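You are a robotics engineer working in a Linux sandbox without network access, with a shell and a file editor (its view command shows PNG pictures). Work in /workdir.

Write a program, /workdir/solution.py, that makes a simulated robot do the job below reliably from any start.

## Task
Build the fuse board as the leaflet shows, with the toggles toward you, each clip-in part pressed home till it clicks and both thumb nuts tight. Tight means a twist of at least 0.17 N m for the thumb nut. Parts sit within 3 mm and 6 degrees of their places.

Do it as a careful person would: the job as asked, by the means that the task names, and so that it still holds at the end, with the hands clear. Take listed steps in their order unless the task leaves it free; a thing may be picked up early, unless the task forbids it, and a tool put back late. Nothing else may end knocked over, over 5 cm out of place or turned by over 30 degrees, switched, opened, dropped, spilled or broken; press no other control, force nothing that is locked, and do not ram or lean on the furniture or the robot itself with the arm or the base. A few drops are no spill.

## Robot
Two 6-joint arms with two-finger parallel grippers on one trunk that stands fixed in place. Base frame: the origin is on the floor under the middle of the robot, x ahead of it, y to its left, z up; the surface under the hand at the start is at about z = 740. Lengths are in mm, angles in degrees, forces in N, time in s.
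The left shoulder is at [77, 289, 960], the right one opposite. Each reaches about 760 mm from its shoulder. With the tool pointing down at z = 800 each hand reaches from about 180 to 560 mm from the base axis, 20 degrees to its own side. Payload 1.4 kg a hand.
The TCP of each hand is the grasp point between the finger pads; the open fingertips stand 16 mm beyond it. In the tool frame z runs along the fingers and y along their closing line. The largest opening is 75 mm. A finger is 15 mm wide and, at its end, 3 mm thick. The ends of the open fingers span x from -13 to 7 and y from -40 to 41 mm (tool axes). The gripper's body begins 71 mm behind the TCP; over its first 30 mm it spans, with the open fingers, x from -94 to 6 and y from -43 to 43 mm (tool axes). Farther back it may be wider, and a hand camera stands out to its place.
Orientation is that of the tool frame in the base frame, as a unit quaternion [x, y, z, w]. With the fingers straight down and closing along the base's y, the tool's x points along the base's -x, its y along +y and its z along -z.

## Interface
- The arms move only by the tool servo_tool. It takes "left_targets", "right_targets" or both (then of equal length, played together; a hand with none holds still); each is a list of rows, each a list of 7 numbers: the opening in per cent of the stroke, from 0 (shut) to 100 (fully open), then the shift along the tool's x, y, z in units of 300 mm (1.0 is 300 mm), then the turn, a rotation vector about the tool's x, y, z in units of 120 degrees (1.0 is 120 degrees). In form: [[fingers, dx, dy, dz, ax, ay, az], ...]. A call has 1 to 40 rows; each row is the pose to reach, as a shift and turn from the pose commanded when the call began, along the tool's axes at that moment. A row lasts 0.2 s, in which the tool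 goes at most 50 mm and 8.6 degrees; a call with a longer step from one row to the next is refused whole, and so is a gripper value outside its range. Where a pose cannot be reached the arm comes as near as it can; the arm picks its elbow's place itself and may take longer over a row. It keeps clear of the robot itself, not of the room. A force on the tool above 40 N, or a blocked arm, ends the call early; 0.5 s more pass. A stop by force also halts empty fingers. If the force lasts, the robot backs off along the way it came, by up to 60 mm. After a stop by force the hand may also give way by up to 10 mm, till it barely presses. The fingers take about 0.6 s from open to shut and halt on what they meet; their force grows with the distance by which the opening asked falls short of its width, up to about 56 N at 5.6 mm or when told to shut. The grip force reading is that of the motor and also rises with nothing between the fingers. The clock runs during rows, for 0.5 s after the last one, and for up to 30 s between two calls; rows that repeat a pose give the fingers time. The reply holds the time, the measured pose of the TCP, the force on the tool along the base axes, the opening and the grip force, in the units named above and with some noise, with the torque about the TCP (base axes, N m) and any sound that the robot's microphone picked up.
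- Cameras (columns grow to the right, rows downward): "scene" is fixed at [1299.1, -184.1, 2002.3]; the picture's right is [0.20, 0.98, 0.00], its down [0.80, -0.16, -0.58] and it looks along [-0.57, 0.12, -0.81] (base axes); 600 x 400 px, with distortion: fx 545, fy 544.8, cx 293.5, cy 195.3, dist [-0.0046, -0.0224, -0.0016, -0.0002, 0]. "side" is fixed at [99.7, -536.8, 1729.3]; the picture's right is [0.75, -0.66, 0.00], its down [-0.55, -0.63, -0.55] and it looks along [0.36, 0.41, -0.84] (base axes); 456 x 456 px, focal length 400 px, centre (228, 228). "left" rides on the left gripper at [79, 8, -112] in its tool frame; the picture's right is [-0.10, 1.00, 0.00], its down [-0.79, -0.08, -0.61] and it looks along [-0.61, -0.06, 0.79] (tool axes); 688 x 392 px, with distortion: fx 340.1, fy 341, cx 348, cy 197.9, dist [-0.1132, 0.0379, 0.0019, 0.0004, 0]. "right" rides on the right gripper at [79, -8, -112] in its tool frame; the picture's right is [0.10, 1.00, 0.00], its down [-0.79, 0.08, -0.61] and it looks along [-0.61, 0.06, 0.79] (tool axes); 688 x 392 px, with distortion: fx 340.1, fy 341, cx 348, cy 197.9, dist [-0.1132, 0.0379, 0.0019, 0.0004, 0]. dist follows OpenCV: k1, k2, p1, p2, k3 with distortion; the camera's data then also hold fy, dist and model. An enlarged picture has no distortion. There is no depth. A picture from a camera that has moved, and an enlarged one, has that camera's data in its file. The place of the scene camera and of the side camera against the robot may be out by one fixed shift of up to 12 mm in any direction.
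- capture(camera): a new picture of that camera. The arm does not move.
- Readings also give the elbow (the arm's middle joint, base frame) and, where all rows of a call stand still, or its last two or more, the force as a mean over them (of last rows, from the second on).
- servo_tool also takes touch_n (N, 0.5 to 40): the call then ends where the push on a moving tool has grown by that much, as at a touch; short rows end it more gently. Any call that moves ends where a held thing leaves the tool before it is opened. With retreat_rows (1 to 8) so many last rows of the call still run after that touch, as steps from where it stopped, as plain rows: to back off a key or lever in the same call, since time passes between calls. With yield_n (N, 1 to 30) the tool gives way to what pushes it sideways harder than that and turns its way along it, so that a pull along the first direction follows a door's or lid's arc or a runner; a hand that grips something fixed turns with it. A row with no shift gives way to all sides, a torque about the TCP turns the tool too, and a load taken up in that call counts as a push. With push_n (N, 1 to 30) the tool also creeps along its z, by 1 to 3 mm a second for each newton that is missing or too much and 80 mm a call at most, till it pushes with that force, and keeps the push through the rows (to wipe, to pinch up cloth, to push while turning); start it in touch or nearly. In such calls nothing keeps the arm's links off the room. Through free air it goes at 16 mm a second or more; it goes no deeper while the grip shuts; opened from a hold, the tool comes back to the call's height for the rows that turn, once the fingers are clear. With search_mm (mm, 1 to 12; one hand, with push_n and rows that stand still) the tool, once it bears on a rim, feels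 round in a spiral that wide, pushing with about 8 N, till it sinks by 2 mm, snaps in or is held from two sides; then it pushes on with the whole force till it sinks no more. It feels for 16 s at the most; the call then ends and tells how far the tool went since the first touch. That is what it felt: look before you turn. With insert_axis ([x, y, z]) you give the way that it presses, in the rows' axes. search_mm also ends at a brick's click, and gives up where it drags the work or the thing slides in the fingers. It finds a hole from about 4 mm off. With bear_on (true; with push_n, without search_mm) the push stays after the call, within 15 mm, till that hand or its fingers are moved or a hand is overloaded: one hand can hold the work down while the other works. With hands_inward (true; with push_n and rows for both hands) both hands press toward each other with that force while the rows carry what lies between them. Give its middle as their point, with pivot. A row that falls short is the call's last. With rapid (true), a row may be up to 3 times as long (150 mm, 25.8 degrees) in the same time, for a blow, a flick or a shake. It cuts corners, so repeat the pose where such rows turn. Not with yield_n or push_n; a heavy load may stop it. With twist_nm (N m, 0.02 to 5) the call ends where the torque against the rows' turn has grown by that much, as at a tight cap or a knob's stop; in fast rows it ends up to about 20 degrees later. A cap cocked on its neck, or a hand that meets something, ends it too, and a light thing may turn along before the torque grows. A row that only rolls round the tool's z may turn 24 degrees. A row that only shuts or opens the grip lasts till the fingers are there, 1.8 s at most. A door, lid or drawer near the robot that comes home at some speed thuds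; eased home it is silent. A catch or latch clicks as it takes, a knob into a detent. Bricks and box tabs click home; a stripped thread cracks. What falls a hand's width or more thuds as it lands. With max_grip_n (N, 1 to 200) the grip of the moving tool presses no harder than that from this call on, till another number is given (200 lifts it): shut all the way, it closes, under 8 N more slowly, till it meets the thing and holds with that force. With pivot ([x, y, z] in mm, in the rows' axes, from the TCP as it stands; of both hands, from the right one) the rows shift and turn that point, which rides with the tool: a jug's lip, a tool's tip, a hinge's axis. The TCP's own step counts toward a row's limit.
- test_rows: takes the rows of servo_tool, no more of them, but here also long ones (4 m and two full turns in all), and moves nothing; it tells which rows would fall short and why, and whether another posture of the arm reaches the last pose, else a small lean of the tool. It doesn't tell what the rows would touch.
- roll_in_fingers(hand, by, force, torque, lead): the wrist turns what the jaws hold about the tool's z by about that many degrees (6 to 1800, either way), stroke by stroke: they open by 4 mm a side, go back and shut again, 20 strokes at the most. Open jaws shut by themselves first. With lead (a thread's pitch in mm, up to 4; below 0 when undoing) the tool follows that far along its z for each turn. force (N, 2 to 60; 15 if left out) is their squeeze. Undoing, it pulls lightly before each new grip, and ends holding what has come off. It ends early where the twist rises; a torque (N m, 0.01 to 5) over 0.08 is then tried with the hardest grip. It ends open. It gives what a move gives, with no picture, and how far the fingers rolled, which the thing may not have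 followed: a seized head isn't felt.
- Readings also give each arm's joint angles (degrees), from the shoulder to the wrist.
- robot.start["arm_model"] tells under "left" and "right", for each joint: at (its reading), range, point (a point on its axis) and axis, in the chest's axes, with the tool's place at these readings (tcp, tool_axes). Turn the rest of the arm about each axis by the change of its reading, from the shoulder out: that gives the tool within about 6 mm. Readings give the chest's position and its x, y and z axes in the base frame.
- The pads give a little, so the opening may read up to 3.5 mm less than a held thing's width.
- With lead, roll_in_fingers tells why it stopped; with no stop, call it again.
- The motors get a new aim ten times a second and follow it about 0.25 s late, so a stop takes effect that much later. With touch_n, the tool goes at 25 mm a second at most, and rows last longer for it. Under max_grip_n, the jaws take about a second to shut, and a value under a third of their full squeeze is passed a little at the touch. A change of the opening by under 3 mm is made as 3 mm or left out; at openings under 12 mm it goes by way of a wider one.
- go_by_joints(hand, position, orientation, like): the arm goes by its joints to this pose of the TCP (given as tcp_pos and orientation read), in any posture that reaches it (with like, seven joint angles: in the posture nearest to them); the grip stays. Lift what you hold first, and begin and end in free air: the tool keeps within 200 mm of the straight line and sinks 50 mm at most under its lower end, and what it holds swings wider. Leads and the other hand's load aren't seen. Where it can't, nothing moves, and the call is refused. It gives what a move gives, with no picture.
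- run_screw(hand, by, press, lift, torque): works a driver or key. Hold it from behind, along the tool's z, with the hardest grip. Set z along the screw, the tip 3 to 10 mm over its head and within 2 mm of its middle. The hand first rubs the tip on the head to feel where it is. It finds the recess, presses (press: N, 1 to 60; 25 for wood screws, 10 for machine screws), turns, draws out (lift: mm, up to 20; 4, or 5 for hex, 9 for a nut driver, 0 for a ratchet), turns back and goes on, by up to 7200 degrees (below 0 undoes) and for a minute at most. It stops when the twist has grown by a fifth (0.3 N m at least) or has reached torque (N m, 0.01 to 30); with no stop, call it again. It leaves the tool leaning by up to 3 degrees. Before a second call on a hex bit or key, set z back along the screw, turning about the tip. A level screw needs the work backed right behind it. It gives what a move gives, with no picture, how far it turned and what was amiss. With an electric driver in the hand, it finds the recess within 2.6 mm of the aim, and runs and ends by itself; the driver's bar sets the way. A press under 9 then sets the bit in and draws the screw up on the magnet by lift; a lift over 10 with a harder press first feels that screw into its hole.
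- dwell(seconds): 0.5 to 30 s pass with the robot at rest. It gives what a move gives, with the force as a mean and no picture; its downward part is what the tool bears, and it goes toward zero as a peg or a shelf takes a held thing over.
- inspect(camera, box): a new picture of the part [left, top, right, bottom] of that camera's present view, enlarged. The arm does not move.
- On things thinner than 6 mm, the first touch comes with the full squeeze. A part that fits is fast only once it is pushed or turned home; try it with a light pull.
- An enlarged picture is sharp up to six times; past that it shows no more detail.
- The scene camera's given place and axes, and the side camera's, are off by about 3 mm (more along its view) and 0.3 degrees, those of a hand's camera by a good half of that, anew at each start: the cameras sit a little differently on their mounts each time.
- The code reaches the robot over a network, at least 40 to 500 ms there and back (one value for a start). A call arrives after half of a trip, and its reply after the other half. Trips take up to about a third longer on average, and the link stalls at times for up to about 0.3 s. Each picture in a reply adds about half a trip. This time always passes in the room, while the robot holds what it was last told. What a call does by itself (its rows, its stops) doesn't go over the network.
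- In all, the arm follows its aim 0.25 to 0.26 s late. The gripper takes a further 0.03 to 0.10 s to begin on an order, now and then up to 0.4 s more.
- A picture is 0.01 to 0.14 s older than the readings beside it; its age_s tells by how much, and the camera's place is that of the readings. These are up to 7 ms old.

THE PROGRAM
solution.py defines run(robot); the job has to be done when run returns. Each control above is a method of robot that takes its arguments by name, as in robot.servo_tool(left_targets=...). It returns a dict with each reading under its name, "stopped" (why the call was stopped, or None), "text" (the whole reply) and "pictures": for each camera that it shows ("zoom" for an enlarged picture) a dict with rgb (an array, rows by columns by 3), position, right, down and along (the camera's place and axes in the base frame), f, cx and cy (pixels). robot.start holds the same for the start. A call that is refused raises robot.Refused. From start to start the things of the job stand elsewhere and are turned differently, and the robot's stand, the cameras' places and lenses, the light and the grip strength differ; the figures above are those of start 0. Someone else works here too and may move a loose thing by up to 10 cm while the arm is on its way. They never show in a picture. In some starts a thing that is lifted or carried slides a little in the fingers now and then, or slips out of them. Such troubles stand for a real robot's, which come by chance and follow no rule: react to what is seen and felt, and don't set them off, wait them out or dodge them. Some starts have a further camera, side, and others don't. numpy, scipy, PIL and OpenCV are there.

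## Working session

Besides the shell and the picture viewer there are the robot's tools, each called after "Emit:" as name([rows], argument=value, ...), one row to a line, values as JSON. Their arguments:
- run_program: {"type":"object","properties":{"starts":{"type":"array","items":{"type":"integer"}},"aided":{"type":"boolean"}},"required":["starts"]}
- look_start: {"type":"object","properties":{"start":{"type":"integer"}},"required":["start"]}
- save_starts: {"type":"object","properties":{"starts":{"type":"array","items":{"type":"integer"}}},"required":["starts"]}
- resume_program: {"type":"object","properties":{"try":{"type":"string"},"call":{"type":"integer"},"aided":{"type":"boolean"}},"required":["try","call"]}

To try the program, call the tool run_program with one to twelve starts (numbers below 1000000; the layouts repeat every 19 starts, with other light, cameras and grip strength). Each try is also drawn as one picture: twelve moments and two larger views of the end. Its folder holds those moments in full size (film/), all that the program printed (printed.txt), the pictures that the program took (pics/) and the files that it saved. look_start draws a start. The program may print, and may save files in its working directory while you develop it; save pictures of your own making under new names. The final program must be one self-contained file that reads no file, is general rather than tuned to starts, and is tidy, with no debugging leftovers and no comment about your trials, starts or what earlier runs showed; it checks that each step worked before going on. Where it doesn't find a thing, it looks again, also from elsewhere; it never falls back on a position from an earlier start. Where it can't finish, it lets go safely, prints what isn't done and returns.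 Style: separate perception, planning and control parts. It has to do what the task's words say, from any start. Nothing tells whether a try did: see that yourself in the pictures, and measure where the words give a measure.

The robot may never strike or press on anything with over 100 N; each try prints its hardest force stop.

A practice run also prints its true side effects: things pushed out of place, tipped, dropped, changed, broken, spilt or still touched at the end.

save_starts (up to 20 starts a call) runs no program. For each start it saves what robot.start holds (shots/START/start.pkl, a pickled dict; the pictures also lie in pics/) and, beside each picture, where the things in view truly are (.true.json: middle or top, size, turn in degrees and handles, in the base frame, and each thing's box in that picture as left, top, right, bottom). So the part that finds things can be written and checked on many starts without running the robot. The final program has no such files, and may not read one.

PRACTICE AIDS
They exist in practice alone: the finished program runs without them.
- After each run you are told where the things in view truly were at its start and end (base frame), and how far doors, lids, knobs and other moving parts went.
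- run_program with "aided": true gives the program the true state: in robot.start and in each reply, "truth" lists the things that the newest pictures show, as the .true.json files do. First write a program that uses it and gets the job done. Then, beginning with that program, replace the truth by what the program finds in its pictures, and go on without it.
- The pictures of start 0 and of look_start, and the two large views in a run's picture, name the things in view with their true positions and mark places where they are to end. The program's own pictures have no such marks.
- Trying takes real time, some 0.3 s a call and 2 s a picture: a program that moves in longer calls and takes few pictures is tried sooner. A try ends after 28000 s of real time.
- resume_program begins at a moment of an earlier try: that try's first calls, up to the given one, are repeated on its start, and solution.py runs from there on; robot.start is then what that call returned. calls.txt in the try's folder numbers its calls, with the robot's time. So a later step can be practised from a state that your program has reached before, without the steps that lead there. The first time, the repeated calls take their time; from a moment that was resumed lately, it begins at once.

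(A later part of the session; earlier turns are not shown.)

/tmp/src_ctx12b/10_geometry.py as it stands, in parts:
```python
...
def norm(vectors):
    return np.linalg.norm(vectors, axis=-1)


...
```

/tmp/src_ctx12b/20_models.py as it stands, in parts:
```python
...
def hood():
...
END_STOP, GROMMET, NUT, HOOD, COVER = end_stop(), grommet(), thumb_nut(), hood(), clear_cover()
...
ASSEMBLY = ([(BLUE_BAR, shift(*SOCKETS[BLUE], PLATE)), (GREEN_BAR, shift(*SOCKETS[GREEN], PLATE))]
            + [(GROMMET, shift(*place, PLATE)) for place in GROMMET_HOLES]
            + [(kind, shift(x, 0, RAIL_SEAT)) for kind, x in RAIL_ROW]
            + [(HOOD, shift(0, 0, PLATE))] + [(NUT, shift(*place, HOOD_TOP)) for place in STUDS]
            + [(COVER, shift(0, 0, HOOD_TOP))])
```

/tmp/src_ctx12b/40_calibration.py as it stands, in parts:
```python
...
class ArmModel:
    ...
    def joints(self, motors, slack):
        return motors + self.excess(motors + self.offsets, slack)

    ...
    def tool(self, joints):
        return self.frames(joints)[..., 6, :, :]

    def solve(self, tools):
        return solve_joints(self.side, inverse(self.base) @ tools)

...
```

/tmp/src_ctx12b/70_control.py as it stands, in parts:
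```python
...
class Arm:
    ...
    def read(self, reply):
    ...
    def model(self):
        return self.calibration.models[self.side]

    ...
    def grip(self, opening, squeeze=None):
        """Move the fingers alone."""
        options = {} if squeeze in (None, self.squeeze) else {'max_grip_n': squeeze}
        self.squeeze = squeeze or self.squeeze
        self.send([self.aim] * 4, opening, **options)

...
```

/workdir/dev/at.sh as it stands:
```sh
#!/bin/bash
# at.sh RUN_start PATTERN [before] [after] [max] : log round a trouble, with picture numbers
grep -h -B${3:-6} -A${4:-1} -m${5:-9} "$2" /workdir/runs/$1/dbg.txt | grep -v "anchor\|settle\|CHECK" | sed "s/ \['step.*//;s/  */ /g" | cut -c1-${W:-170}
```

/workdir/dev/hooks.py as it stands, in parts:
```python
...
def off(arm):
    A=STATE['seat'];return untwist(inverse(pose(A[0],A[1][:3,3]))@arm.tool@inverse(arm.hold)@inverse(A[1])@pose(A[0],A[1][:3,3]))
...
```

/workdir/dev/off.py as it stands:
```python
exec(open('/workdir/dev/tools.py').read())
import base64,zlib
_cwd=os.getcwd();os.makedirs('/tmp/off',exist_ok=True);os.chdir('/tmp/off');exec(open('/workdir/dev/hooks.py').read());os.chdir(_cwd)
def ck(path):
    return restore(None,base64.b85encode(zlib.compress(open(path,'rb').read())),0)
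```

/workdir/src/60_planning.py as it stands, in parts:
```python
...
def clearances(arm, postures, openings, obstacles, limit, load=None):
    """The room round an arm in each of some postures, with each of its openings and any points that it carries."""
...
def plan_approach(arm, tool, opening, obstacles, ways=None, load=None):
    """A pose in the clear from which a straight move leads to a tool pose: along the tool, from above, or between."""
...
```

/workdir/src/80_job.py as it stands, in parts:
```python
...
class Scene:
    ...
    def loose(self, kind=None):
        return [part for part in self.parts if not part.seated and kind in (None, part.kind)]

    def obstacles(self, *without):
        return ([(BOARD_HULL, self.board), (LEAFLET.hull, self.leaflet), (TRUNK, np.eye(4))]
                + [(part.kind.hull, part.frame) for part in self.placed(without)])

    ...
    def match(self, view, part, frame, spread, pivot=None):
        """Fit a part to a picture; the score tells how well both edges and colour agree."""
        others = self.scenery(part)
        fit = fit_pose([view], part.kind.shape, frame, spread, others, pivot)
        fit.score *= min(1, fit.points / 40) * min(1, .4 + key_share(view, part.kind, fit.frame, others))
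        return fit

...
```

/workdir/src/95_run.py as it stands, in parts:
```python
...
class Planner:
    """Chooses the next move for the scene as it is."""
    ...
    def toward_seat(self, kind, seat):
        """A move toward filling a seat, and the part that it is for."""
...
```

View /tmp/m.jpg

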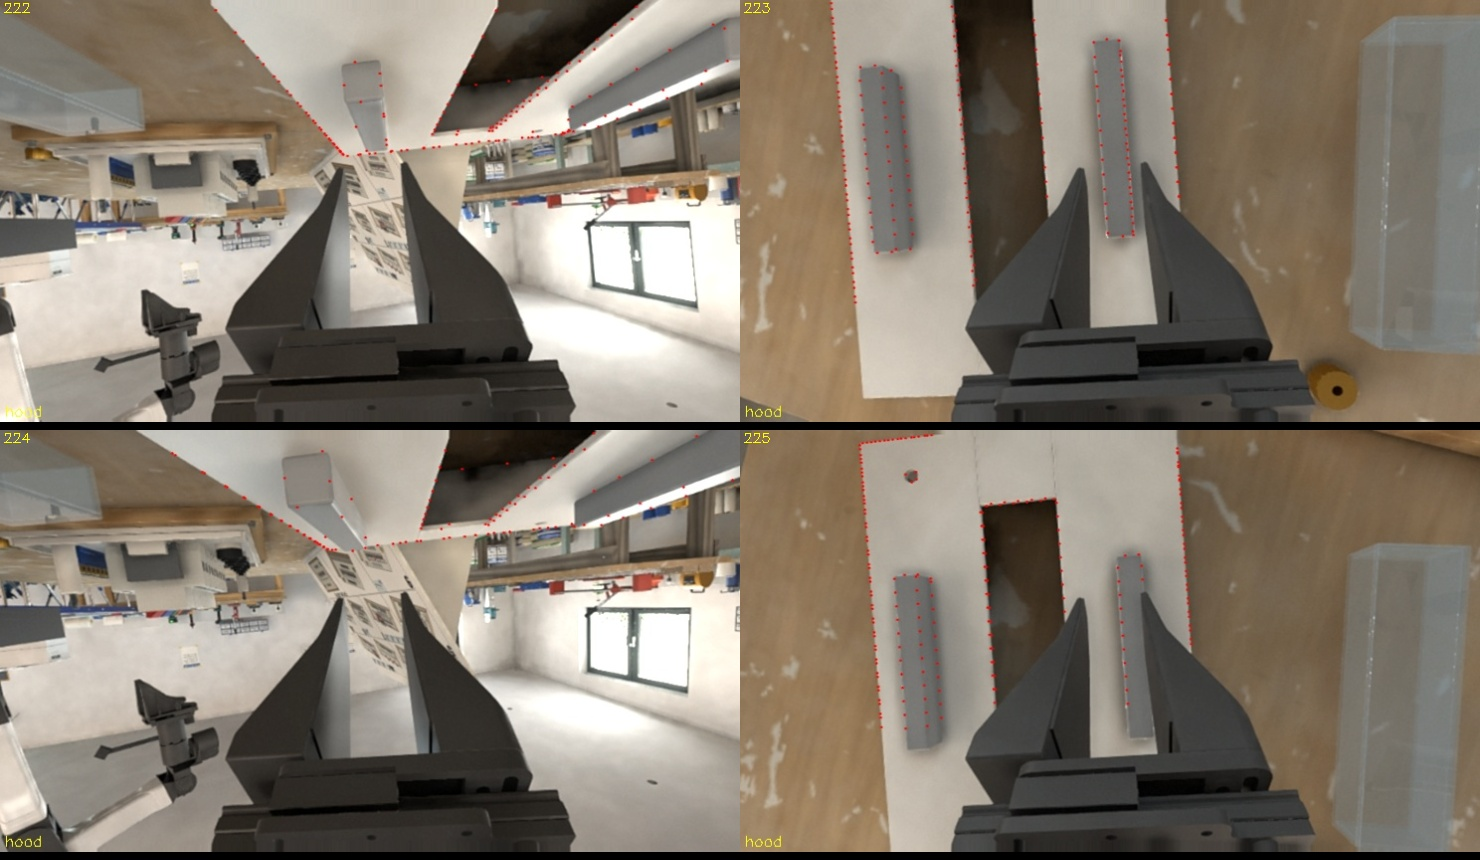

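```bash
cd /workdir; cat > dev/t148.py <<'E'
exec(open('/workdir/dev/off.py').read())
for c in (1026,1045,1049,1060):
    try: scene=ck('runs/060_start148/ck%d.pkl'%c)
    except Exception as e: print(c,e);continue
    arm=scene.arms[0];hood=scene.loose(HOOD)[0]
    print(c,'q',arm.joints.round(),'tool',arm.tool[:3,3],'z',arm.tool[:3,2],'clear',clearances(arm,arm.joints[None],[arm.width],scene.obstacles(),30),hood.middle)
    m,p=Planner(scene).toward_seat(*ASSEMBLY[15]);T=m.start@m.grip.tools
    h=plan_approach(arm,T,24,scene.obstacles())
    print('   ',m.action,m.cost,'q',arm.model.solve(T).round(),'hover',arm.model.solve(h).round(),(h-T)[:3,3],clearances(arm,arm.model.solve(np.array([T,h])),[24],scene.obstacles(),30))
E
python3 dev/t148.py; ls runs/060_start148/ck10*; grep -n "^1 \|^-1 " runs/060_start148/fric.txt | awk '$4>-20 && $5>55 && $6<60' | cut -c1-150 | head -30
```

```text
1026 q [-29.   5.  98.  77.  90.  -1.] tool [303.1 417.9 984.7] z [ 0. -0. -1.] clear [30.] [691.7 318.6 771.7]
    seat 4.664068413223746 q [-12.  68.  46.  57.  38. -78.] hover [-14.  67.  40.  67.  38. -82.] [-7.6 22.  32.6] [ 3.2 21.7]
1045 q [-14.  70.  34.  69.  38. -82.] tool [634.  329.3 841. ] z [ 0.3 -0.7 -0.6] clear [22.2] [698.1 321.  771.9]
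    set down 6.940258498452751 q [-14.  75.  39.  63.  53.  97.] hover [-15.  74.  35.  69.  53.  95.] [-4.4 12.9 29. ] [ 0. 17.]
1049 q [-15.  74.  30.  78.  46.  13.] tool [578.4 299.6 848.2] z [ 0.2 -0.7 -0.7] clear [30.] [698.1 321.  771.9]
    set down 7.452717490469043 q [-16.  76.  38.  66.  53.  93.] hover [-18.  75.  33.  72.  53.  92.] [-4.4 12.9 29. ] [ 0. 17.]
1060 q [-19.  75.  34.  76.  45.  90.] tool [619.  320.8 850.9] z [ 0.2 -0.7 -0.7] clear [26.6] [702.3 323.2 771.7]
    seat 8.00472401213081 q [-14.  74.  39.  60.  31. -80.] hover [-14.  72.  33.  68.  31. -80.] [ 0.  0. 40.] [ 1.  16.8]
runs/060_start148/ck1008.pkl
runs/060_start148/ck1026.pkl
runs/060_start148/ck1045.pkl
runs/060_start148/ck1049.pkl
runs/060_start148/ck1060.pkl
runs/060_start148/ck1065.pkl
runs/060_start148/ck109.pkl
7:1 200 -1 50.63 69.5 30.42 78.13 100.99 -88.62 1.0 1.0 -1.0 1.0 1.0 -1.0 0.59 1.45 -2.13 5.41 1.13 -0.86 -0.24 0.53 0.75 -4.24 -0.04 -0.13 0.0 0.0 0.
8:1 200 -1 27.71 65.95 37.99 77.98 53.48 -92.22 -1.0 -1.0 1.0 -0.0 -1.0 -1.0 -0.53 -1.95 -0.25 -0.36 -1.23 -0.74 -0.02 -0.78 0.68 -0.21 0.07 -0.15 0.0
15:-1 200 -1 45.27 57.92 53.31 72.63 124.6 95.95 1.0 1.0 -1.0 1.0 1.0 1.0 0.63 1.22 -0.13 0.72 1.48 0.99 -0.05 0.66 -1.29 0.52 -0.43 -0.11 0.0 0.0 0.0
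37:1 200 -1 68.96 63.33 48.94 67.58 88.31 -90.25 1.0 1.0 -1.0 -1.0 -1.0 -1.0 0.52 1.61 -0.7 -0.86 -0.22 -0.97 0.15 0.53 -0.9 -0.13 -0.63 0.14 0.0 0.0 
64:-1 200 -1 -15.19 69.46 57.27 5.01 85.91 87.03 1.0 1.0 -1.0 -1.0 -1.0 1.0 0.5 1.88 -1.03 -1.47 -1.06 0.89 0.04 0.26 0.12 0.31 -0.26 0.21 0.0 0.0 0.0
65:-1 25 -1 -15.24 69.62 56.64 4.51 86.36 86.94 1.0 1.0 -1.0 1.0 1.0 1.0 0.59 2.03 -1.57 1.37 1.32 0.93 -0.08 -0.11 0.56 -0.73 0.08 0.01 0.0 0.0 0.0 0
66:-1 40 -1 -14.84 84.9 32.99 13.25 86.36 87.23 0.0 1.0 -1.0 1.0 0.0 0.0 0.48 2.12 -1.45 1.17 0.97 0.78 0.1 -0.02 -0.07 0.19 -0.1 0.15 0.0 0.0 0.0 0.0
70:-1 200 -1 15.62 55.99 52.01 47.89 131.84 55.84 1.0 -1.0 1.0 -1.0 1.0 1.0 0.11 -2.1 0.67 -1.09 1.33 1.03 0.39 -0.54 0.28 -0.07 -0.21 -0.11 0.0 0.0 0
71:-1 200 -1 15.02 56.9 51.15 47.39 132.05 55.94 -0.0 1.0 -0.0 0.0 0.0 0.0 -0.51 1.66 -0.95 -0.07 1.3 0.7 -0.21 0.38 -0.59 -0.57 -0.0 -0.01 0.0 0.0 0.
76:-1 40 -1 -14.4 76.59 50.2 4.26 86.75 87.44 0.0 1.0 -1.0 0.0 0.0 0.0 0.57 1.88 -0.98 1.0 1.25 1.0 -0.1 0.06 -0.4 0.36 -0.12 0.0 0.0 0.0 0.0 0.0 0.0 
80:-1 200 -1 15.26 56.18 52.72 47.3 131.85 56.04 1.0 1.0 -1.0 1.0 1.0 1.0 0.64 1.83 -1.13 1.24 1.57 0.96 -0.11 -0.29 0.89 -0.63 -0.21 0.08 0.0 0.0 0.0
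81:-1 200 -1 15.32 56.74 51.92 48.11 132.25 55.88 0.0 0.0 -1.0 0.0 0.0 -0.0 0.48 1.51 -0.95 0.87 1.31 -0.95 -0.06 0.27 0.09 0.19 0.19 -0.08 0.0 0.0 0.
83:-1 200 -1 -15.73 74.03 48.28 9.8 85.95 86.24 1.0 1.0 1.0 -1.0 1.0 1.0 0.49 1.97 0.13 -1.58 1.07 1.0 0.19 0.06 0.32 0.62 0.46 -0.0 0.0 0.0 0.0 0.0 0
84:-1 25 -1 -16.08 74.41 47.25 9.4 85.05 86.04 1.0 1.0 -1.0 1.0 1.0 1.0 0.47 1.83 -1.0 0.97 1.13 0.81 0.05 0.16 -0.17 -0.05 0.02 0.19 0.0 0.0 0.0 0.0 
85:-1 40 -1 -16.08 83.39 36.58 11.03 85.04 85.98 0.0 1.0 -1.0 1.0 0.0 -0.0 0.37 1.9 -1.14 1.22 0.87 -1.1 -0.06 -0.0 0.13 -0.25 -0.08 0.05 0.0 0.0 0.0 
87:-1 200 -1 11.69 57.75 56.55 37.47 129.26 48.63 1.0 1.0 -1.0 1.0 1.0 1.0 0.48 1.83 -1.24 1.13 1.29 1.1 -0.05 -0.22 0.51 -0.11 -0.12 -0.25 0.0 0.0 0.
94:-1 40 -1 -13.93 77.18 51.35 -2.38 86.24 87.44 0.0 1.0 -1.0 0.0 1.0 0.0 0.53 1.92 -1.29 1.19 1.27 0.95 0.02 -0.14 0.53 -0.29 0.18 0.12 0.0 0.0 0.0 0
101:-1 200 -1 -13.78 67.17 57.25 7.88 86.63 57.34 -1.0 1.0 1.0 -1.0 -1.0 1.0 -0.46 1.42 0.98 -2.07 -1.29 0.95 -0.1 0.39 0.08 0.81 -0.03 0.07 0.0 0.0 0
102:-1 25 -1 -14.17 67.1 56.09 6.74 85.73 56.64 1.0 1.0 -1.0 1.0 1.0 1.0 0.52 1.99 -1.78 1.81 1.28 0.79 -0.2 -0.49 0.72 -1.38 0.02 0.16 0.0 0.0 0.0 0.
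103:-1 25 -1 -13.95 67.92 54.05 9.49 85.86 56.24 1.0 1.0 -1.0 1.0 1.0 1.0 0.48 1.6 -0.44 0.42 1.13 1.05 0.03 0.33 -1.32 1.38 0.15 -0.23 0.0 0.0 0.0 0.
104:-1 40 -1 -13.83 79.2 38.28 13.62 85.86 56.64 0.0 1.0 -1.0 1.0 0.0 0.0 0.52 1.64 -0.37 0.44 0.8 0.95 -0.03 0.12 -0.38 0.29 0.01 0.05 0.0 0.0 0.0 0.
110:-1 200 -1 5.26 57.09 58.25 36.53 129.46 48.54 1.0 1.0 1.0 -1.0 1.0 1.0 0.27 1.55 0.86 -1.33 1.28 1.04 0.24 0.24 0.01 0.04 -0.01 -0.27 0.0 0.0 0.0 
146:1 200 2 36.97 61.12 48.82 43.71 98.97 37.68 1.0 1.0 1.0 -1.0 1.0 1.0 0.15 1.31 0.9 -1.37 0.92 0.77 0.28 0.68 -0.33 0.38 0.21 0.01 -0.01 -0.4 -0.24
147:1 25 2 36.33 60.77 48.41 43.68 98.75 37.59 1.0 1.0 1.0 -1.0 1.0 1.0 0.58 1.59 0.61 -1.06 1.01 0.7 -0.39 -0.07 0.21 -0.19 -0.05 0.07 -0.0 -0.41 -0.
148:1 25 2 36.6 60.81 48.4 43.9 98.76 37.28 1.0 1.0 1.0 -1.0 1.0 1.0 0.65 1.61 0.44 -1.11 1.05 0.95 -0.11 -0.04 0.2 0.03 -0.04 -0.24 -0.0 -0.41 -0.24 
149:1 40 2 36.87 63.04 52.09 37.38 98.87 37.38 0.0 1.0 1.0 -1.0 0.0 0.0 0.55 1.94 0.87 -1.12 1.02 0.97 0.07 -0.32 -0.39 0.03 0.02 -0.08 -0.01 -0.41 -0
150:1 25 2 36.87 63.04 53.19 36.88 98.96 37.58 1.0 1.0 1.0 -1.0 1.0 1.0 0.59 1.97 0.06 -0.78 0.86 0.82 0.03 -0.27 0.52 -0.32 0.17 0.07 -0.01 -0.41 -0.
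214:-1 200 -1 -16.69 58.05 52.88 70.4 75.04 90.24 -1.0 1.0 1.0 -1.0 1.0 1.0 -0.4 1.56 1.27 -1.61 1.07 0.97 -0.18 0.44 -0.5 0.49 0.06 -0.07 0.0 0.0 0.0
215:-1 25 -1 -16.39 58.42 52.06 70.4 75.1 90.24 1.0 1.0 1.0 -1.0 -1.0 1.0 0.44 1.65 1.06 -1.31 -1.27 0.78 0.13 0.01 0.1 -0.19 0.14 0.18 0.0 0.0 0.0 0.
216:-1 40 -1 -15.21 60.8 58.36 61.37 74.82 91.45 1.0 1.0 1.0 -1.0 -0.0 1.0 0.57 1.79 0.55 -0.91 -1.14 0.91 -0.13 -0.13 0.52 -0.42 -0.12 -0.11 0.0 0.0 
```

```bash
cd /workdir; grep -h "thumb nut\|cover" runs/060_start201/dbg.txt | head -20 | cut -c1-200; sed -n '/STEP 18/,$p' runs/060_start201/dbg.txt | cut -c1-160; sed -n 300,329p src/20_models.py
```

```text
STEP 16 thumb nut
MOVE thumb nut left seat 3.4 at [501. 158.] grip [-1.   0.  21.3] [ 0.  0. -1.] [-1.  0. -0.] 24 goal [420.9  61.9 806.9] 11s
MOVE thumb nut left screw down 4.1 at [421.  62.] grip [ 1.  0. 19.] [ 0.  0. -1.] [1. 0. 0.] 24 goal [420.9  61.9 806.9] 11s
STEP 17 thumb nut
MOVE thumb nut right seat 4.2 at [384. 169.] grip [-5.4  0.  19.6] [ 0.5  0.  -0.9] [-0.9  0.  -0.5] 24 goal [ 548.1 -162.6  806.7] 5s
MOVE thumb nut right screw down 4.4 at [ 548. -163.] grip [ 3.3  0.  20.8] [-0.3  0.  -1. ] [ 1.   0.  -0.3] 24 goal [ 548.1 -162.6  806.7] 6s
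STEP 18 clear cover
MOVE clear cover left seat 4.5 at [441. 314.] grip [-6.3  0.  20.5] [ 0.6  0.  -0.8] [-0.8  0.  -0.6] 51.4 goal [484.5 -50.4 806.8] 3s
STEP 18 clear cover
MOVE clear cover left seat 4.5 at [441. 314.] grip [-6.3  0.  20.5] [ 0.6  0.  -0.8] [-0.8  0.  -0.6] 51.4 goal [484.5 -50.4 806.8] 3s
    anchor [3.3, 1.3, 1.1] clicks 5
      match left 0.76 n309 [-1.7 -3.5  1.7 -0.6  0.2  0. ] v297
    settle 2 [ 1.4  0.8  2.4 -0.2  0.   0.1]
    reach [-0.8 -0.5 -1.5  0.2  0.  -0.5] q [  9.  45.  99.  43. 127. 101.]
    grip left (0, 20) 53.3 16.6
      match left 0.68 n528 [-0.7  1.  -0.3 -0.2  0.4  0.2] v298
      match scene 0.51 n435 [-9.1  0.1 -9.3 -2.9 -0.4  1.9] v299
      match side 0.45 n583 [ 5.5 -2.5  2.   0.3 -3.8  1.8] v300
    refit [ 0.3 -0.6 -1.4 -0.5 -0.8  0.6] None
CHECKPOINT 1408 t 3346.7
    register [-0.2 -1.4 -0.2  0.2 -0.  -0. ] v301
      match left 0.38 n471 [-0.6  1.5  1.4  1.1  0.9 -1.2] v302
      match scene 0.41 n217 [-1.2 -0.3  0.2 -0.8  0.7  0.4] v303
      match side 0.40 n474 [-2.1  2.6  4.4 -0.7 -0.3 -1.1] v304
    refit [-1.3  1.2  2.3  0.4  0.7 -0.7] None
    measured [-1.1 -2.6 75.3  4.1 -0.3  0.1]
    at [-3.6 -0.4 37.4  5.1 -1.2  0.2] [-0.3, -0.6, 0.7] [ 33.  49.  68.  37.  61. -51.]
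    register [ 0.4  0.7 -0.9 -0.   0.  -0.1] v305
      match left 0.30 n554 [-0.2  0.2 -0.8 -0.5  0.6  0.2] v306
      match scene 0.36 n212 [-0.5 -0.4  0.5 -0.4 -1.3 -0.9] v307
      match side 0.29 n454 [-0.4  0.1 -0.5 -1.7 -1.1 -1.7] v308
    refit [-0.4 -0.  -0.5 -0.4  0.2 -0. ] None
    measured [-4.3  0.3 37.9  5.4 -1.   0.4]
    settle 2 [ 0.2 -2.1  0.6  0.2 -0.  -0.3]
    register [ 0.7  0.3 -0.1 -0.1  0.1 -0.1] v309
      match left 0.29 n503 [ 6.4  0.9 -3.8  1.4 -1.  -0.2] v310
      match scene 0.48 n205 [-0.8  1.  -1.2 -1.  -1.4  1.8] v311
      match side 0.35 n468 [-0.3  1.1  3.1 -1.7 -1.3  0.6] v312
    refit [ 0.   0.8  0.9 -0.7 -0.8  0.7] None
    measured [-1.6 -3.3 36.1  5.8 -2.1 -0. ]
    at [-4.3 -5.4 18.5  4.5 -0.9  0.1] [-2.5, 2.6, 3.9] 
    at [-0.7  2.4  7.8  5.1 -0.8  0.2] [-6.3, 5.1, 0.8] 
    at [-1.1  1.3  4.7  0.   0.5  0.1] [-6.8, 4.3, 0.7] 
    at [-1.4  0.7  3.1  0.4  0.2  0.1] [5.2, -1.8, 3.6] 
      said[1434] heard: snap
    anchor [-5.5, 7.5, 21.7] clicks 6
    anchor [-2.0, 2.1, 2.4] clicks 6
    grip left (66.3,) 66.2 0.1
    anchor [4.4, -2.8, -0.4] clicks 6
    anchor [4.1, -1.6, 1.3] clicks 10
END rss 485 cpu 217


def clear_cover():
    shape = Shape([box(CLEAR, 92.5, 25.7, (0, 28.5))])
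    return Kind('clear cover', CLEAR, shape, shape, [Faces((0, 0, 14), Y, 51.4, X, (92, 14))], [UPRIGHT], .5, (0, 180), 20)


def leaflet():
    """The leaflet on its stand; the origin is the middle of its lower edge."""
    shape = Shape([box(WHITE, 210, (0, 4), (0, 299)).moved(pose(rot_x(-25))), box(WHITE, 210, (0, 180), (0, 3))])
    hull = Shape([prism(WHITE, [(-6, 0), (122, 278), (135, 278), (186, 0)], 0, -216, 216)])
    return Kind('leaflet', WHITE, shape, hull, [], [UPRIGHT], 0)


LEAFLET = leaflet()
BLUE_BAR, GREEN_BAR = terminal_bar('blue terminal bar', BLUE), terminal_bar('green terminal bar', GREEN)
RED_SWITCH, BLUE_SWITCH = module('red main switch', RED, 2), module('blue safety switch', BLUE, 2)
GREEN_BREAKER, ORANGE_BREAKER, BLACK_BREAKER, PURPLE_BREAKER, YELLOW_BREAKER = (
    module(f'{name} breaker', paint, 1) for name, paint in
    (('green', GREEN), ('orange', ORANGE), ('black', DARK), ('purple', PURPLE), ('yellow', YELLOW)))
END_STOP, GROMMET, NUT, HOOD, COVER = end_stop(), grommet(), thumb_nut(), hood(), clear_cover()

# The leaflet's steps in their order: each part and its seat on the board.
RAIL_ROW = ((END_STOP, -95), (RED_SWITCH, -72), (BLUE_SWITCH, -36), (GREEN_BREAKER, -9), (ORANGE_BREAKER, 9),
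            (BLACK_BREAKER, 27), (BLACK_BREAKER, 45), (PURPLE_BREAKER, 63), (YELLOW_BREAKER, 81), (END_STOP, 95))
ASSEMBLY = ([(BLUE_BAR, shift(*SOCKETS[BLUE], PLATE)), (GREEN_BAR, shift(*SOCKETS[GREEN], PLATE))]
            + [(GROMMET, shift(*place, PLATE)) for place in GROMMET_HOLES]
            + [(kind, shift(x, 0, RAIL_SEAT)) for kind, x in RAIL_ROW]
            + [(HOOD, shift(0, 0, PLATE))] + [(NUT, shift(*place, HOOD_TOP)) for place in STUDS]
            + [(COVER, shift(0, 0, HOOD_TOP))])
```

View /workdir/runs/060_start201/film.png

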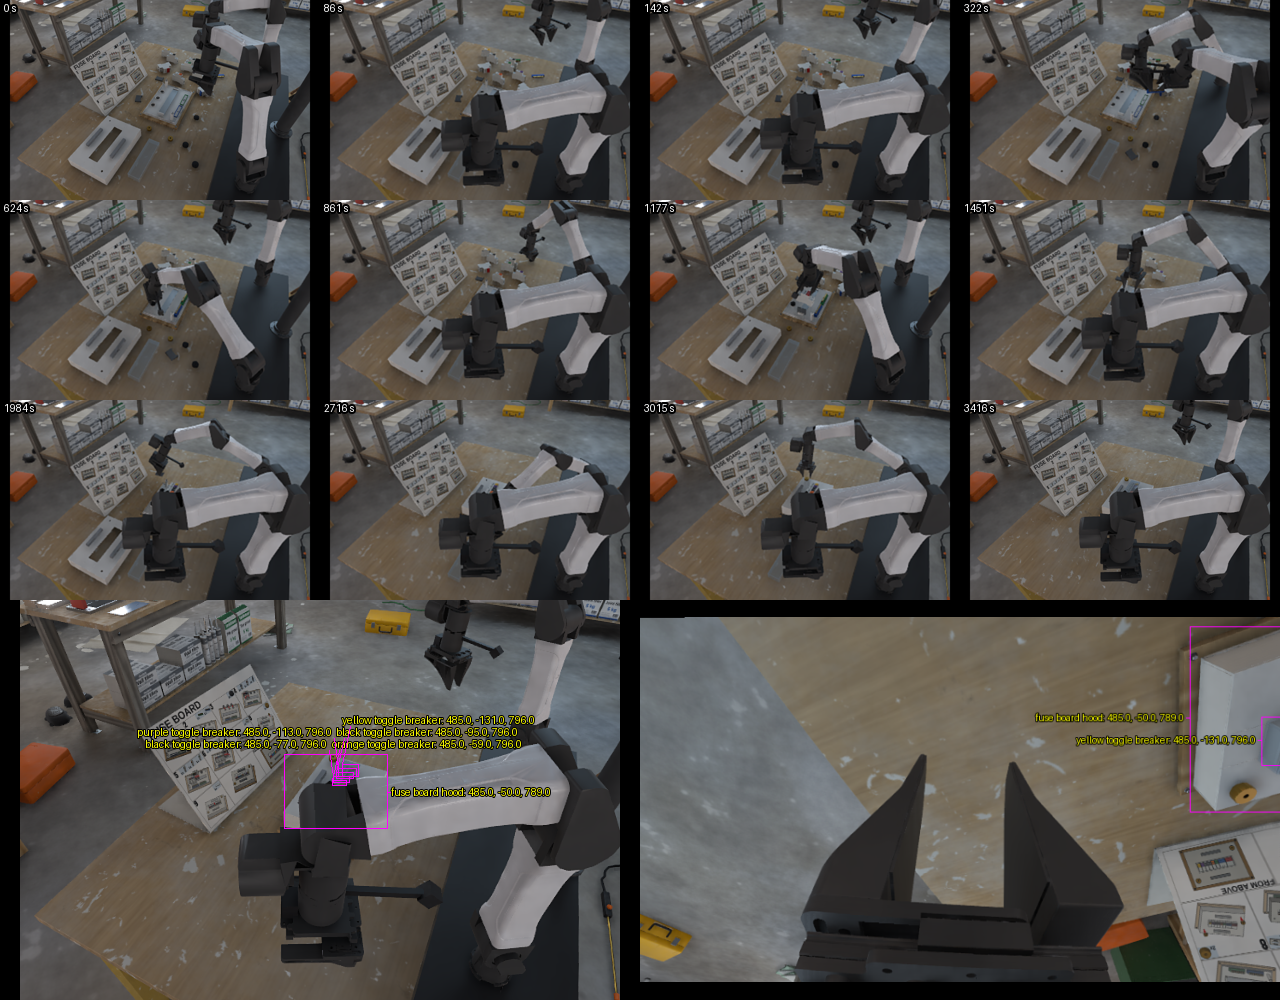

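```bash
cd /workdir; W=130 dev/at.sh 060_start203 "cannot be held still" 34 0 1 | grep -v "register\|refit" ; echo; W=130 dev/at.sh 060_start201 "did not click" 12 0 1| grep -v "register\|refit\|match"; echo;  W=130 dev/at.sh 060_start104 "did not click" 12 0 2| grep -v "register\|refit\|match"; echo; W=130 dev/at.sh 060_start195 "did not click" 13 0 1| grep -v "register\|refit\|match"; echo; W=130 dev/at.sh 060_start208 "did not click" 13 0 1| grep -v "register\|refit\|match";
```

```text
 match right 0.57 n378 [-0.7 -0.1 5. -0.5 -1.8 -0.2] v211
 match scene 0.63 n410 [ 0.8 0.5 2.8 -0.7 -1.8 -0.2] v212
 match side 0.63 n400 [ 0.1 -0.9 3.8 -0.6 -1.6 -0. ] v213
 measured [ 2.1 17.6 86.7 -3.2 -0.7 0.1]
 match right 0.57 n377 [-0.7 0.1 1.3 -0.1 -0.1 -0.1] v215
 measured [ 2. 12.5 90.7 -4.1 0.5 0.1]
 match right 0.57 n377 [-0.7 0.1 1.3 -0. 0. -0. ] v217
 measured [ 1.2 15.3 91.6 -3.7 0.9 0.4]
 match right 0.57 n377 [-0.7 0.1 1.3 -0. -0. -0. ] v219
 measured [ 0.6 12.3 91.4 -4. 0.8 0.5]
 match right 0.57 n378 [-0.7 0.1 1.3 -0. -0. -0. ] v221
 measured [ 1.6 14.9 90.4 -3.8 0.8 0. ]
 match right 0.57 n377 [-0.7 0.1 1.3 0. 0. -0. ] v223
 measured [ 1.6 14.9 90.5 -3.9 0.9 0.1]
TROUBLE the yellow breaker cannot be held still over its seat

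 measured [-3. -1.4 58.5 -9.5 10. -0.3]
 at [-2.6 -2.3 14.8 -9.7 9.9 0.1] [0.7, 0.5, 2.1] [ 28. 59. 60. 52. 119. 70.]
 measured [-3.3 -2.5 14.4 -9.5 9.9 -0. ]
 at [ -1.8 -4.8 5.2 -10.3 9.5 0.2] [-4.1, -2.4, 5.1] 
 at [ 2.3 0.8 2.3 -9.9 9.6 -0.1] [-9.0, 0.0, 4.6] 
 at [ 4.4 2.3 1.4 0.7 -1.4 -0.5] [4.0, 5.0, 1.4] 
 said[359] stopped in row 6 (right hand): the arm was blocked (hand on something outside); the commanded pose is now the measured 
TROUBLE the grommet did not click

 measured [ 4.9 -2.3 53.6 -0.3 -14.1 -0.3]
 at [ 4.9 -0.2 16.3 0. -14. -0.2] [0.4, 0.6, 1.8] [22. 57. 73. 8. 84. 14.]
 measured [ 4.9 -0.4 16.1 0.1 -14. -0.1]
 at [ 4.4 -0.5 5.3 0.1 -14. -0.1] [-3.1, 1.8, 5.6] 
 at [ -1.8 -0.2 2. 0.1 -13.7 0.1] [-0.8, -2.8, 7.8] 
 at [-4.6 2.1 1.2 0.3 0.7 0.5] [-7.0, 1.6, 4.8] 
 said[368] stopped in row 4 (left hand): the arm was blocked; the commanded pose is now the measured one
TROUBLE the grommet did not click
--
 measured [-1.9 1.3 53.5 9.5 10.2 -0.4]
 at [-2. 2.2 16.4 9.7 10. 0.2] [1.1, -0.7, 2.3] [ 31. 61. 67. 6. 89. -20.]
 measured [-1.3 1.8 16.4 9.9 10. 0.2]
 at [-1.3 1.7 3.4 10.1 9.6 -0.1] [-1.0, 0.1, 2.9] 
 at [ 1.9 -1.7 2.5 9.9 9.7 -0.1] [2.1, 3.8, 4.7] 
 at [ 3.8 -2. 1. -0.3 -0.7 -0.5] [-6.0, 4.9, 5.0] 
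 said[428] stopped in row 4 (left hand): the arm was blocked; the commanded pose is now the measured one
TROUBLE the grommet did not click

 measured [ 3.6 -0.6 19.7 5.6 -0.6 0.6]
 measured [ 3. -1.4 18.9 6.1 0.1 0.3]
 at [ 0.2 -6.3 2.7 5.4 0.4 -0. ] [-0.1, 0.3, 7.1] 
 at [ 0.9 0.4 3.1 6.2 -0.1 -0.1] [-10.8, 3.5, 4.4] 
 at [-4.7 -2.6 0.8 -0.4 1. 0.1] [-5.8, -0.2, 4.1] 
 said[395] stopped in row 12 (left hand): the arm was blocked; the commanded pose is now the measured one
TROUBLE the end stop did not click

 measured [ 4.6 4.3 89.8 -5.6 -0.9 0.1]
 at [ 5.5 2.8 18.6 -5.9 -0.1 0. ] [1.1, 0.0, 2.2] [ 21. 54. 79. 26. 38. -55.]
 measured [ 6.7 3.3 19.6 -6. -2.9 -0.2]
 at [-1.6 2.9 19.9 -5.9 0.4 0.3] [1.2, -1.2, 2.6] 
 at [-1.9 2.6 4.1 -6.4 0.5 -0.1] [2.0, -3.2, 5.2] 
 at [-0.6 -3. 2.7 -6.7 0.7 0.2] [8.7, 1.1, -0.7] 
 at [-0.9 -0.9 1.9 0.1 0.4 0.2] [5.7, -1.6, -0.4] 
TROUBLE the end stop did not click
```

```bash
cd /workdir; cat > dev/entries.py <<'E'
import glob,re,sys,numpy as np
np.set_printoptions(precision=1,suppress=True,linewidth=200,sign=' ')
def vec(s): return np.array(re.findall(r'-?\d+\.?\d*',s),float)
def entries(pats):
  for d in sorted(sum((glob.glob('/workdir/runs/%s_*/dbg.txt'%p) for p in pats),[])):
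    for blk in open(d).read().split('\nMOVE ')[1:]:
        head=blk.split('\n')[0]
        if ' seat ' not in head: continue
        L=blk.split('\n');ats=[l for l in L if l.startswith('    at ')];ms=[l for l in L if l.startswith('    measured')]
        if len(ats)<4: continue
        yield d.split('/')[-2],head,[(vec(l.split(']')[0]),vec(l.split(']')[1])) for l in ats],vec(ms[-1]),'did not click' not in blk,blk
if __name__=='__main__':
  rows=[]
  for d,head,ats,m,ok,blk in entries(['052','057','060']):
    if not head.startswith('grommet'): continue
    t=ats[1][0][3:5];w=np.array([t[1],-t[0]])/np.linalg.norm(t);R=np.array([w,[-w[1],w[0]]])
    f=lambda a:np.r_[R@a[:2],a[2]]
    g=vec(head.split('grip')[1].split('goal')[0])
    rows.append((ok,d[4:],head.split()[1][0],f(m),f(ats[1][0]),f(ats[2][0]),f(ats[3][0]),round(g[2]),round(np.degrees(np.arccos(-g[5]))),vec(head.split('goal')[1])[:2].round()))
  for r in sorted(rows,key=lambda r:r[0])[:int(sys.argv[1])]: print(*r)
  print(len(rows),sum(r[0] for r in rows))
E
python3 dev/entries.py 42
```

```text
False start104 l [-4.9  0.4 16.1] [-4.4  0.5  5.3] [ 1.8  0.2  2. ] [ 4.6 -2.1  1.2] 25 37 [ 602.   50.]
False start104 l [-2.2  0.3 16.4] [-2.1  0.2  3.4] [ 2.5  0.2  2.5] [ 4.1  1.4  1. ] 24 46 [602. -10.]
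False start201 r [-4.1  0.7 14.4] [-4.7 -1.9  5.2] [ 2.1 -1.1  2.3] [ 4.7 -1.7  1.4] 24 46 [ 552. -111.]
True start104 l [-2.6  0.1 16.5] [-1.8  0.1  4. ] [ 1.1 -0.3  3.8] [ 1.6  0.1  1.1] 26 26 [ 602.  110.]
True start104 l [-4.2  0.1 16.7] [-3.9  0.3  5.3] [ 2.6 -0.9  1.8] [ 3.9 -2.5  1. ] 25 37 [ 602.   50.]
True start128 l [-3.  -0.9 15. ] [-0.4 -0.5  3.8] [ 2.5  0.2  3. ] [ 3.5 -0.1  1. ] 26 26 [ 552.    9.]
True start128 l [-3.  -0.4 16.6] [-3.5  1.   4.5] [ 1.6  2.1  3.1] [ 4.8  2.   1.6] 25 37 [552. -51.]
True start128 r [-0.8 -1.5 16. ] [-1.3 -0.5  5.3] [ 2.   0.1  2.7] [ 3.7 -0.2  0.9] 26 26 [ 552. -111.]
True start39 l [-4.6  1.1 18.1] [-1.3  0.1  4.3] [ 2.6  2.   3.2] [ 3.3  1.3  0.9] 26 26 [ 552.   11.]
True start39 r [-4.   1.5 20.7] [-4.5 -1.4  5.8] [ 2.4 -1.3  2.9] [ 4.6 -2.1  2. ] 25 37 [553. -49.]
True start39 r [-3.  -0.6 17.1] [-2.1  0.2  3. ] [ 1.2  0.2  2.4] [ 3.  -1.1  0.5] 26 0 [ 553. -109.]
True start59 l [-4.  -1.2 15.3] [-3.7  1.2  5.2] [ 2.6  0.9  2.6] [ 4.4 -0.8  1.5] 26 26 [ 552.  110.]
True start59 l [-3.9 -0.5 16.5] [-2.  -0.8  3.6] [ 1.  -0.   3.1] [ 2.9  0.7  0.7] 26 26 [ 552.   50.]
True start59 l [-3.2 -0.3 13.5] [-2.5 -0.2  3.1] [ 1.8 -0.2  3.5] [ 4.6  0.3  0.6] 25 37 [552. -10.]
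True start79 l [-3.   0.8 16.4] [-1.9  1.3  6. ] [-0.4  1.   2.8] [ 3.2  0.1  0.5] 26 26 [ 604.   60.]
True start79 l [-4.3  0.2 16.1] [-5.2  1.8  5.1] [-1.6  0.7  3.6] [ 4.  -0.   0.1] 25 37 [603.  -0.]
True start79 r [-4.2  1.6 14. ] [-3.7 -0.4  5.1] [ 1.8 -0.8  3.5] [ 4.3 -2.2  1. ] 25 37 [603. -60.]
True start99 l [-4.4 -1.7 18.5] [-0.6 -0.7  3.5] [ 2.4 -0.1  2.4] [ 3.3 -0.1  0.4] 26 26 [ 551.   10.]
True start99 r [-4.6 -1.  16.3] [-2.5 -1.2  5.6] [ 1.8  0.7  2. ] [ 3.1  0.3  0.3] 26 26 [551. -50.]
True start99 r [-3.6  1.1 16.4] [-2.9 -0.3  3.5] [ 0.2 -0.2  3.7] [ 2.7  0.9  1.2] 26 26 [ 551. -110.]
True start190 l [-4.3 -0.5 18.5] [-4.1  2.2  6.7] [ 1.1 -0.5  3.2] [ 3.8 -1.4  1.7] 26 26 [ 552.   60.]
True start190 l [-2.  -0.6 17.3] [-2.1 -0.9  4.2] [ 3.1  0.6  4. ] [ 4.9  0.4  1.4] 26 26 [ 552.    0.]
True start190 r [-4.6  0.1 17.9] [-1.8  0.4  3.2] [ 1.9 -0.9  2.6] [ 3.6 -1.9 -0. ] 26 26 [552. -60.]
True start191 l [-3.   0.2 15.7] [-1.5 -1.1  3.9] [ 1.9  1.1  3.7] [ 2.8  1.1  1.1] 26 26 [ 553.   11.]
True start191 r [-4.   1.1 17.3] [-4.  -0.8  4.7] [ 2.8 -1.5  3.1] [ 4.1 -2.   2. ] 25 37 [553. -49.]
True start191 r [-2.4  0.1 14.9] [-1.3  0.2  2.2] [ 2.6 -1.4  3.3] [ 5.  -1.1 -0.3] 26 0 [ 553. -109.]
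True start192 l [-5.  -1.9 16.4] [-4.8 -1.4  6.8] [ 1.8  0.1  3.5] [ 4.5  1.9  1.8] 26 26 [ 552.  111.]
True start192 l [-3.1 -0.3 15.2] [-2.3  0.5  3.8] [ 1.   0.6  3.6] [ 2.1  1.6  0.9] 26 26 [ 552.   51.]
True start192 l [-3.3 -1.1 15.6] [-3.5  0.8  3.7] [ 0.5  1.4  3.6] [ 1.9  2.9  0.6] 25 37 [552.  -9.]
True start193 l [-2.3 -0.3 16.7] [-1.6 -0.1  3.4] [ 2.1 -0.6  2.9] [ 1.8 -0.3 -0. ] 26 26 [ 602.   60.]
True start193 l [-2.8  0.9 15.4] [-2.8 -0.2  3.9] [ 2.7 -0.4  2.8] [ 4.1 -1.4  0. ] 25 37 [ 602.    0.]
True start193 r [-4.7 -1.8 16.6] [-5.3 -0.1  4.9] [ 2.2  0.1  2.2] [ 4.3  1.   0.1] 25 37 [602. -60.]
True start194 l [-3.4 -0.9 16.7] [-0.1 -0.6  3.3] [ 2.  -1.   2.5] [ 2.8 -0.5  1. ] 26 26 [ 552.   10.]
True start194 r [-4.5 -0.3 16.6] [-2.3 -0.6  5.1] [ 1.4 -0.3  3.2] [ 2.7  0.1  0.4] 26 26 [552. -50.]
True start194 r [-4.8  0.2 13.7] [-5.9 -3.2  6. ] [ 2.2 -0.6  2.6] [ 4.3 -1.5  1.2] 24 46 [ 552. -110.]
True start196 l [-3.6  0.7 18.1] [-3.8  2.2  6.9] [ 1.3 -0.3  2.5] [ 3.2 -1.4  1.7] 26 26 [ 552.   61.]
True start196 l [-3.4  1.4 16.1] [-4.6 -0.1  5.6] [ 1.3 -1.2  2.2] [ 3.8 -2.4  0.8] 25 37 [ 552.    1.]
True start196 l [-3.5 -1.4 16.2] [-2.8  0.5  4.6] [ 2.5  0.6  4.8] [ 5.1  0.8  1.3] 24 46 [552. -59.]
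True start197 l [-2.8 -0.8 18.2] [-1.5 -1.3  6.2] [ 0.  -1.6  4.2] [ 5.2 -1.2  1.8] 26 26 [ 601.  109.]
True start197 l [-3.1 -0.4 16.5] [-1.9 -1.4  4.7] [ 1.9  0.   3.6] [ 3.1  0.5  1.4] 26 26 [ 601.   49.]
True start197 l [-3.5  0.7 15.2] [-4.1  0.2  5.8] [-1.  -0.8  4. ] [ 5.4 -1.8  0.5] 25 37 [601. -11.]
True start198 l [-3.9  0.  15.8] [-3.6  1.1  5.6] [ 2.9  0.2  2.9] [ 4.5 -0.9  1.4] 26 26 [ 552.   60.]
68 65
```

```bash
cd /workdir; cat > /tmp/fl.py <<'E'
import glob,re,numpy as np,collections
R=collections.defaultdict(list)
for d in sorted(glob.glob('runs/060_*/dbg.txt')+glob.glob('runs/057_*/dbg.txt')):
    for blk in open(d).read().split('\nMOVE ')[1:]:
        L=blk.split('\n');name=re.match(r'(.*?) (left|right) ',L[0])[1]
        ms=[]
        for l in L[1:]:
            if l.startswith('      match'): ms.append((float(l.split()[2]),l.split()[-1]))
            elif ms or 'CHECK' in l or 'register' in l: break
        if len(ms)>=2 and ('breaker' in name or 'switch' in name or 'bar' in name) and 'reach' in blk: R[name].append((round(ms[0][0]-max(m[0] for m in ms[1:3]),2),ms[0][0],d.split('/')[1][4:],ms[0][1]))
for k,v in R.items(): v.sort();print(k,len(v),np.median([a[0] for a in v]),v[:4])
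E
python3 /tmp/fl.py; sed -n '/^def module/,/^def end_stop/p' src/20_models.py
```

```text
blue terminal bar 10 0.195 [(0.08, 0.57, 'start202', 'v007'), (0.14, 0.65, 'start207', 'v001'), (0.16, 0.67, 'start195', 'v007'), (0.17, 0.71, 'start203', 'v012')]
green terminal bar 10 0.26 [(0.14, 0.65, 'start207', 'v015'), (0.15, 0.67, 'start208', 'v015'), (0.15, 0.68, 'start104', 'v023'), (0.17, 0.69, 'start195', 'v021')]
red main switch 13 0.43 [(0.25, 0.56, 'start207', 'v098'), (0.28, 0.75, 'start208', 'v075'), (0.38, 0.61, 'start201', 'v100'), (0.41, 0.82, 'start208', 'v083')]
black breaker 25 0.39 [(0.29, 0.75, 'start208', 'v147'), (0.32, 0.53, 'start207', 'v151'), (0.32, 0.76, 'start148', 'v166'), (0.34, 0.55, 'start104', 'v198')]
yellow breaker 17 0.41 [(0.04, 0.75, 'start202', 'v171'), (0.08, 0.72, 'start201', 'v211'), (0.22, 0.72, 'start104', 'v118'), (0.27, 0.74, 'start208', 'v182')]
blue safety switch 13 0.41 [(0.08, 0.8, 'start202', 'v096'), (0.32, 0.84, 'start201', 'v120'), (0.36, 0.61, 'start203', 'v102'), (0.38, 0.74, 'start195', 'v117')]
green breaker 11 0.42 [(0.41, 0.67, 'start202', 'v114'), (0.42, 0.64, 'start207', 'v123'), (0.42, 0.67, 'start104', 'v157'), (0.42, 0.67, 'start201', 'v140')]
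orange breaker 10 0.435 [(0.41, 0.69, 'start195', 'v146'), (0.41, 0.69, 'start203', 'v131'), (0.42, 0.67, 'start208', 'v138'), (0.43, 0.65, 'start201', 'v153')]
purple breaker 10 0.43 [(0.4, 0.65, 'start207', 'v173'), (0.41, 0.65, 'start203', 'v180'), (0.41, 0.71, 'start208', 'v173'), (0.42, 0.66, 'start201', 'v196')]
def module(name, paint, poles):
    half = 8.9 * poles
    body = [box(WHITE, half, 42, (6, 43.7)), box(WHITE, half, 22.5, (43.7, 65.5))]
    solids = body + rail_feet(WHITE, half, 42, 1.5) + [
        box(paint, half - 1, (-20.5, -.8), (65.5, 65.7)),
        prism(paint, [(-17, 65.5), (-6.2, 65.5), (-14, 72.8), (-17.9, 71.3)], 0, 3 - half, half - 3)]
    for side, x in itertools.product((-1, 1), (0,) if poles == 1 else (-9, 9)):
        solids += [disc(DARK, x, side * 33, 3.6, (43.7, 43.8), 14), disc(STEEL, x, side * 33, 2.7, (43.7, 43.9), 14),
                   box(DARK, (x - 4, x + 4), (side * 42, side * 42.1), (17.6, 27.9))]
    hull = [box(WHITE, half, (s * 17.8, s * 42), (0, 6)) for s in (-1, 1)] + body
    hull += [box(paint, half - 3, (-18, -6), (65.5, 73))]
    faces = [Faces((0, 0, 54.6), Y, 45, X, (half, 10.9)), Faces((0, 0, 48), X, 2 * half, Y, (22.5, 17.5)),
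             Faces((0, 0, 25), X, 2 * half, Y, (42, 18.5))]
    faces += [Faces((0, s * 32, 21.85), Z, 43.7, X, (half - 1, 9.5)) for s in (-1, 1)]
    return Kind(name, paint, Shape(solids), Shape(hull), faces, [UPRIGHT, *ON_FLANK], poles)


def end_stop():
```

```bash
cd /workdir; grep -h "nut seen" runs/060_*/dbg.txt runs/057_*/dbg.txt | sed 's/ *nut seen//;s/\(0\.[0-9][0-9]\)[0-9]* v.*/\1/' | tr '\n' ';'; echo; for d in runs/060_*; do echo $d $(grep "tighten\|screw down" $d/dbg.txt | sed 's/MOVE.*/|/;s/tighten//' | tr -s ' \n' ' ') strokes $(grep -c again $d/dbg.txt); done; grep "again" runs/060_start201/dbg.txt | sed -n '1,30p' | cut -c1-80 | awk '{print $2,$3}' | tr '\n' ';'
```

```text
 [ 0.3 -1.   1.1] 0.77; [ 1.2 -0.5 -1.2] 0.79; [-0.1  0.2  0.4] 0.80; [ 0.1  0.2 -1.7] 0.77; [ 0.1 -0.2 -0.3] 0.72; [ 0.5 -0.7 -0.3] 0.81; [0.7 1.  1.8] 0.76; [-0.  -0.7 -0.4] 0.69; [-0.1  0.1 -0.8] 0.82; [-0.9 -0.3  0. ] 0.74; [-0.6  0.9 -0.4] 0.80; [0.9 0.2 0.2] 0.75; [-0.4 -0.8 -0.7] 0.74; [ 0.6  0.1 -0.4] 0.78; [-0.1  0.   0.2] 0.79; [0.7 0.8 2.9] 0.78; [-0.1  0.3  1.4] 0.79; [1.2 0.3 0.5] 0.75; [0.1 0.2 1.1] 0.78; [0.6 0.5 1.2] 0.76; [ 0.  -0.1  0.9] 0.64; [-0.1 -1.   2.4] 0.78; [-0.3 -0.2  1.8] 0.76; [ 0.5 -0.5  1.3] 0.75; [-0.4 -0.5  1.3] 0.66; [ 0.7 -0.4 -0.5] 0.81; [-0.1  0.6  2. ] 0.66; [-0.5 -0.2  1.4] 0.82; [0.  0.2 1.8] 0.78;
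runs/060_start104 | 0.46 0.47 strokes 13
runs/060_start148 | 0.42 0.58 | 0.48 0.49 strokes 29
runs/060_start195 | 0.45 0.53 | 0.5 0.45 strokes 30
runs/060_start201 | 0.37 0.46 | 0.41 0.4 strokes 32
runs/060_start202 | 0.4 0.4 | 0.37 0.4 strokes 32
runs/060_start203 | 0.43 0.35 | 0.43 0.46 strokes 35
runs/060_start207 | 0.48 0.47 | 0.52 0.45 strokes 43
runs/060_start208 | 0.38 0.34 | 0.41 0.41 strokes 40
210 0.08;210 0.04;210 0.08;210 0.1;210 0.04;210 0.05;210 0.06;210 0.08;210 0.05;210 0.09;50 0.32;50 0.35;170 0.05;170 0.06;170 0.11;170 0.08;170 0.11;170 0.08;170 0.07;170 0.11;170 0.09;170 0.06;170 0.11;170 0.12;170 0.09;170 0.04;170 0.04;170 -0.01;170 0.04;170 0.04;
```

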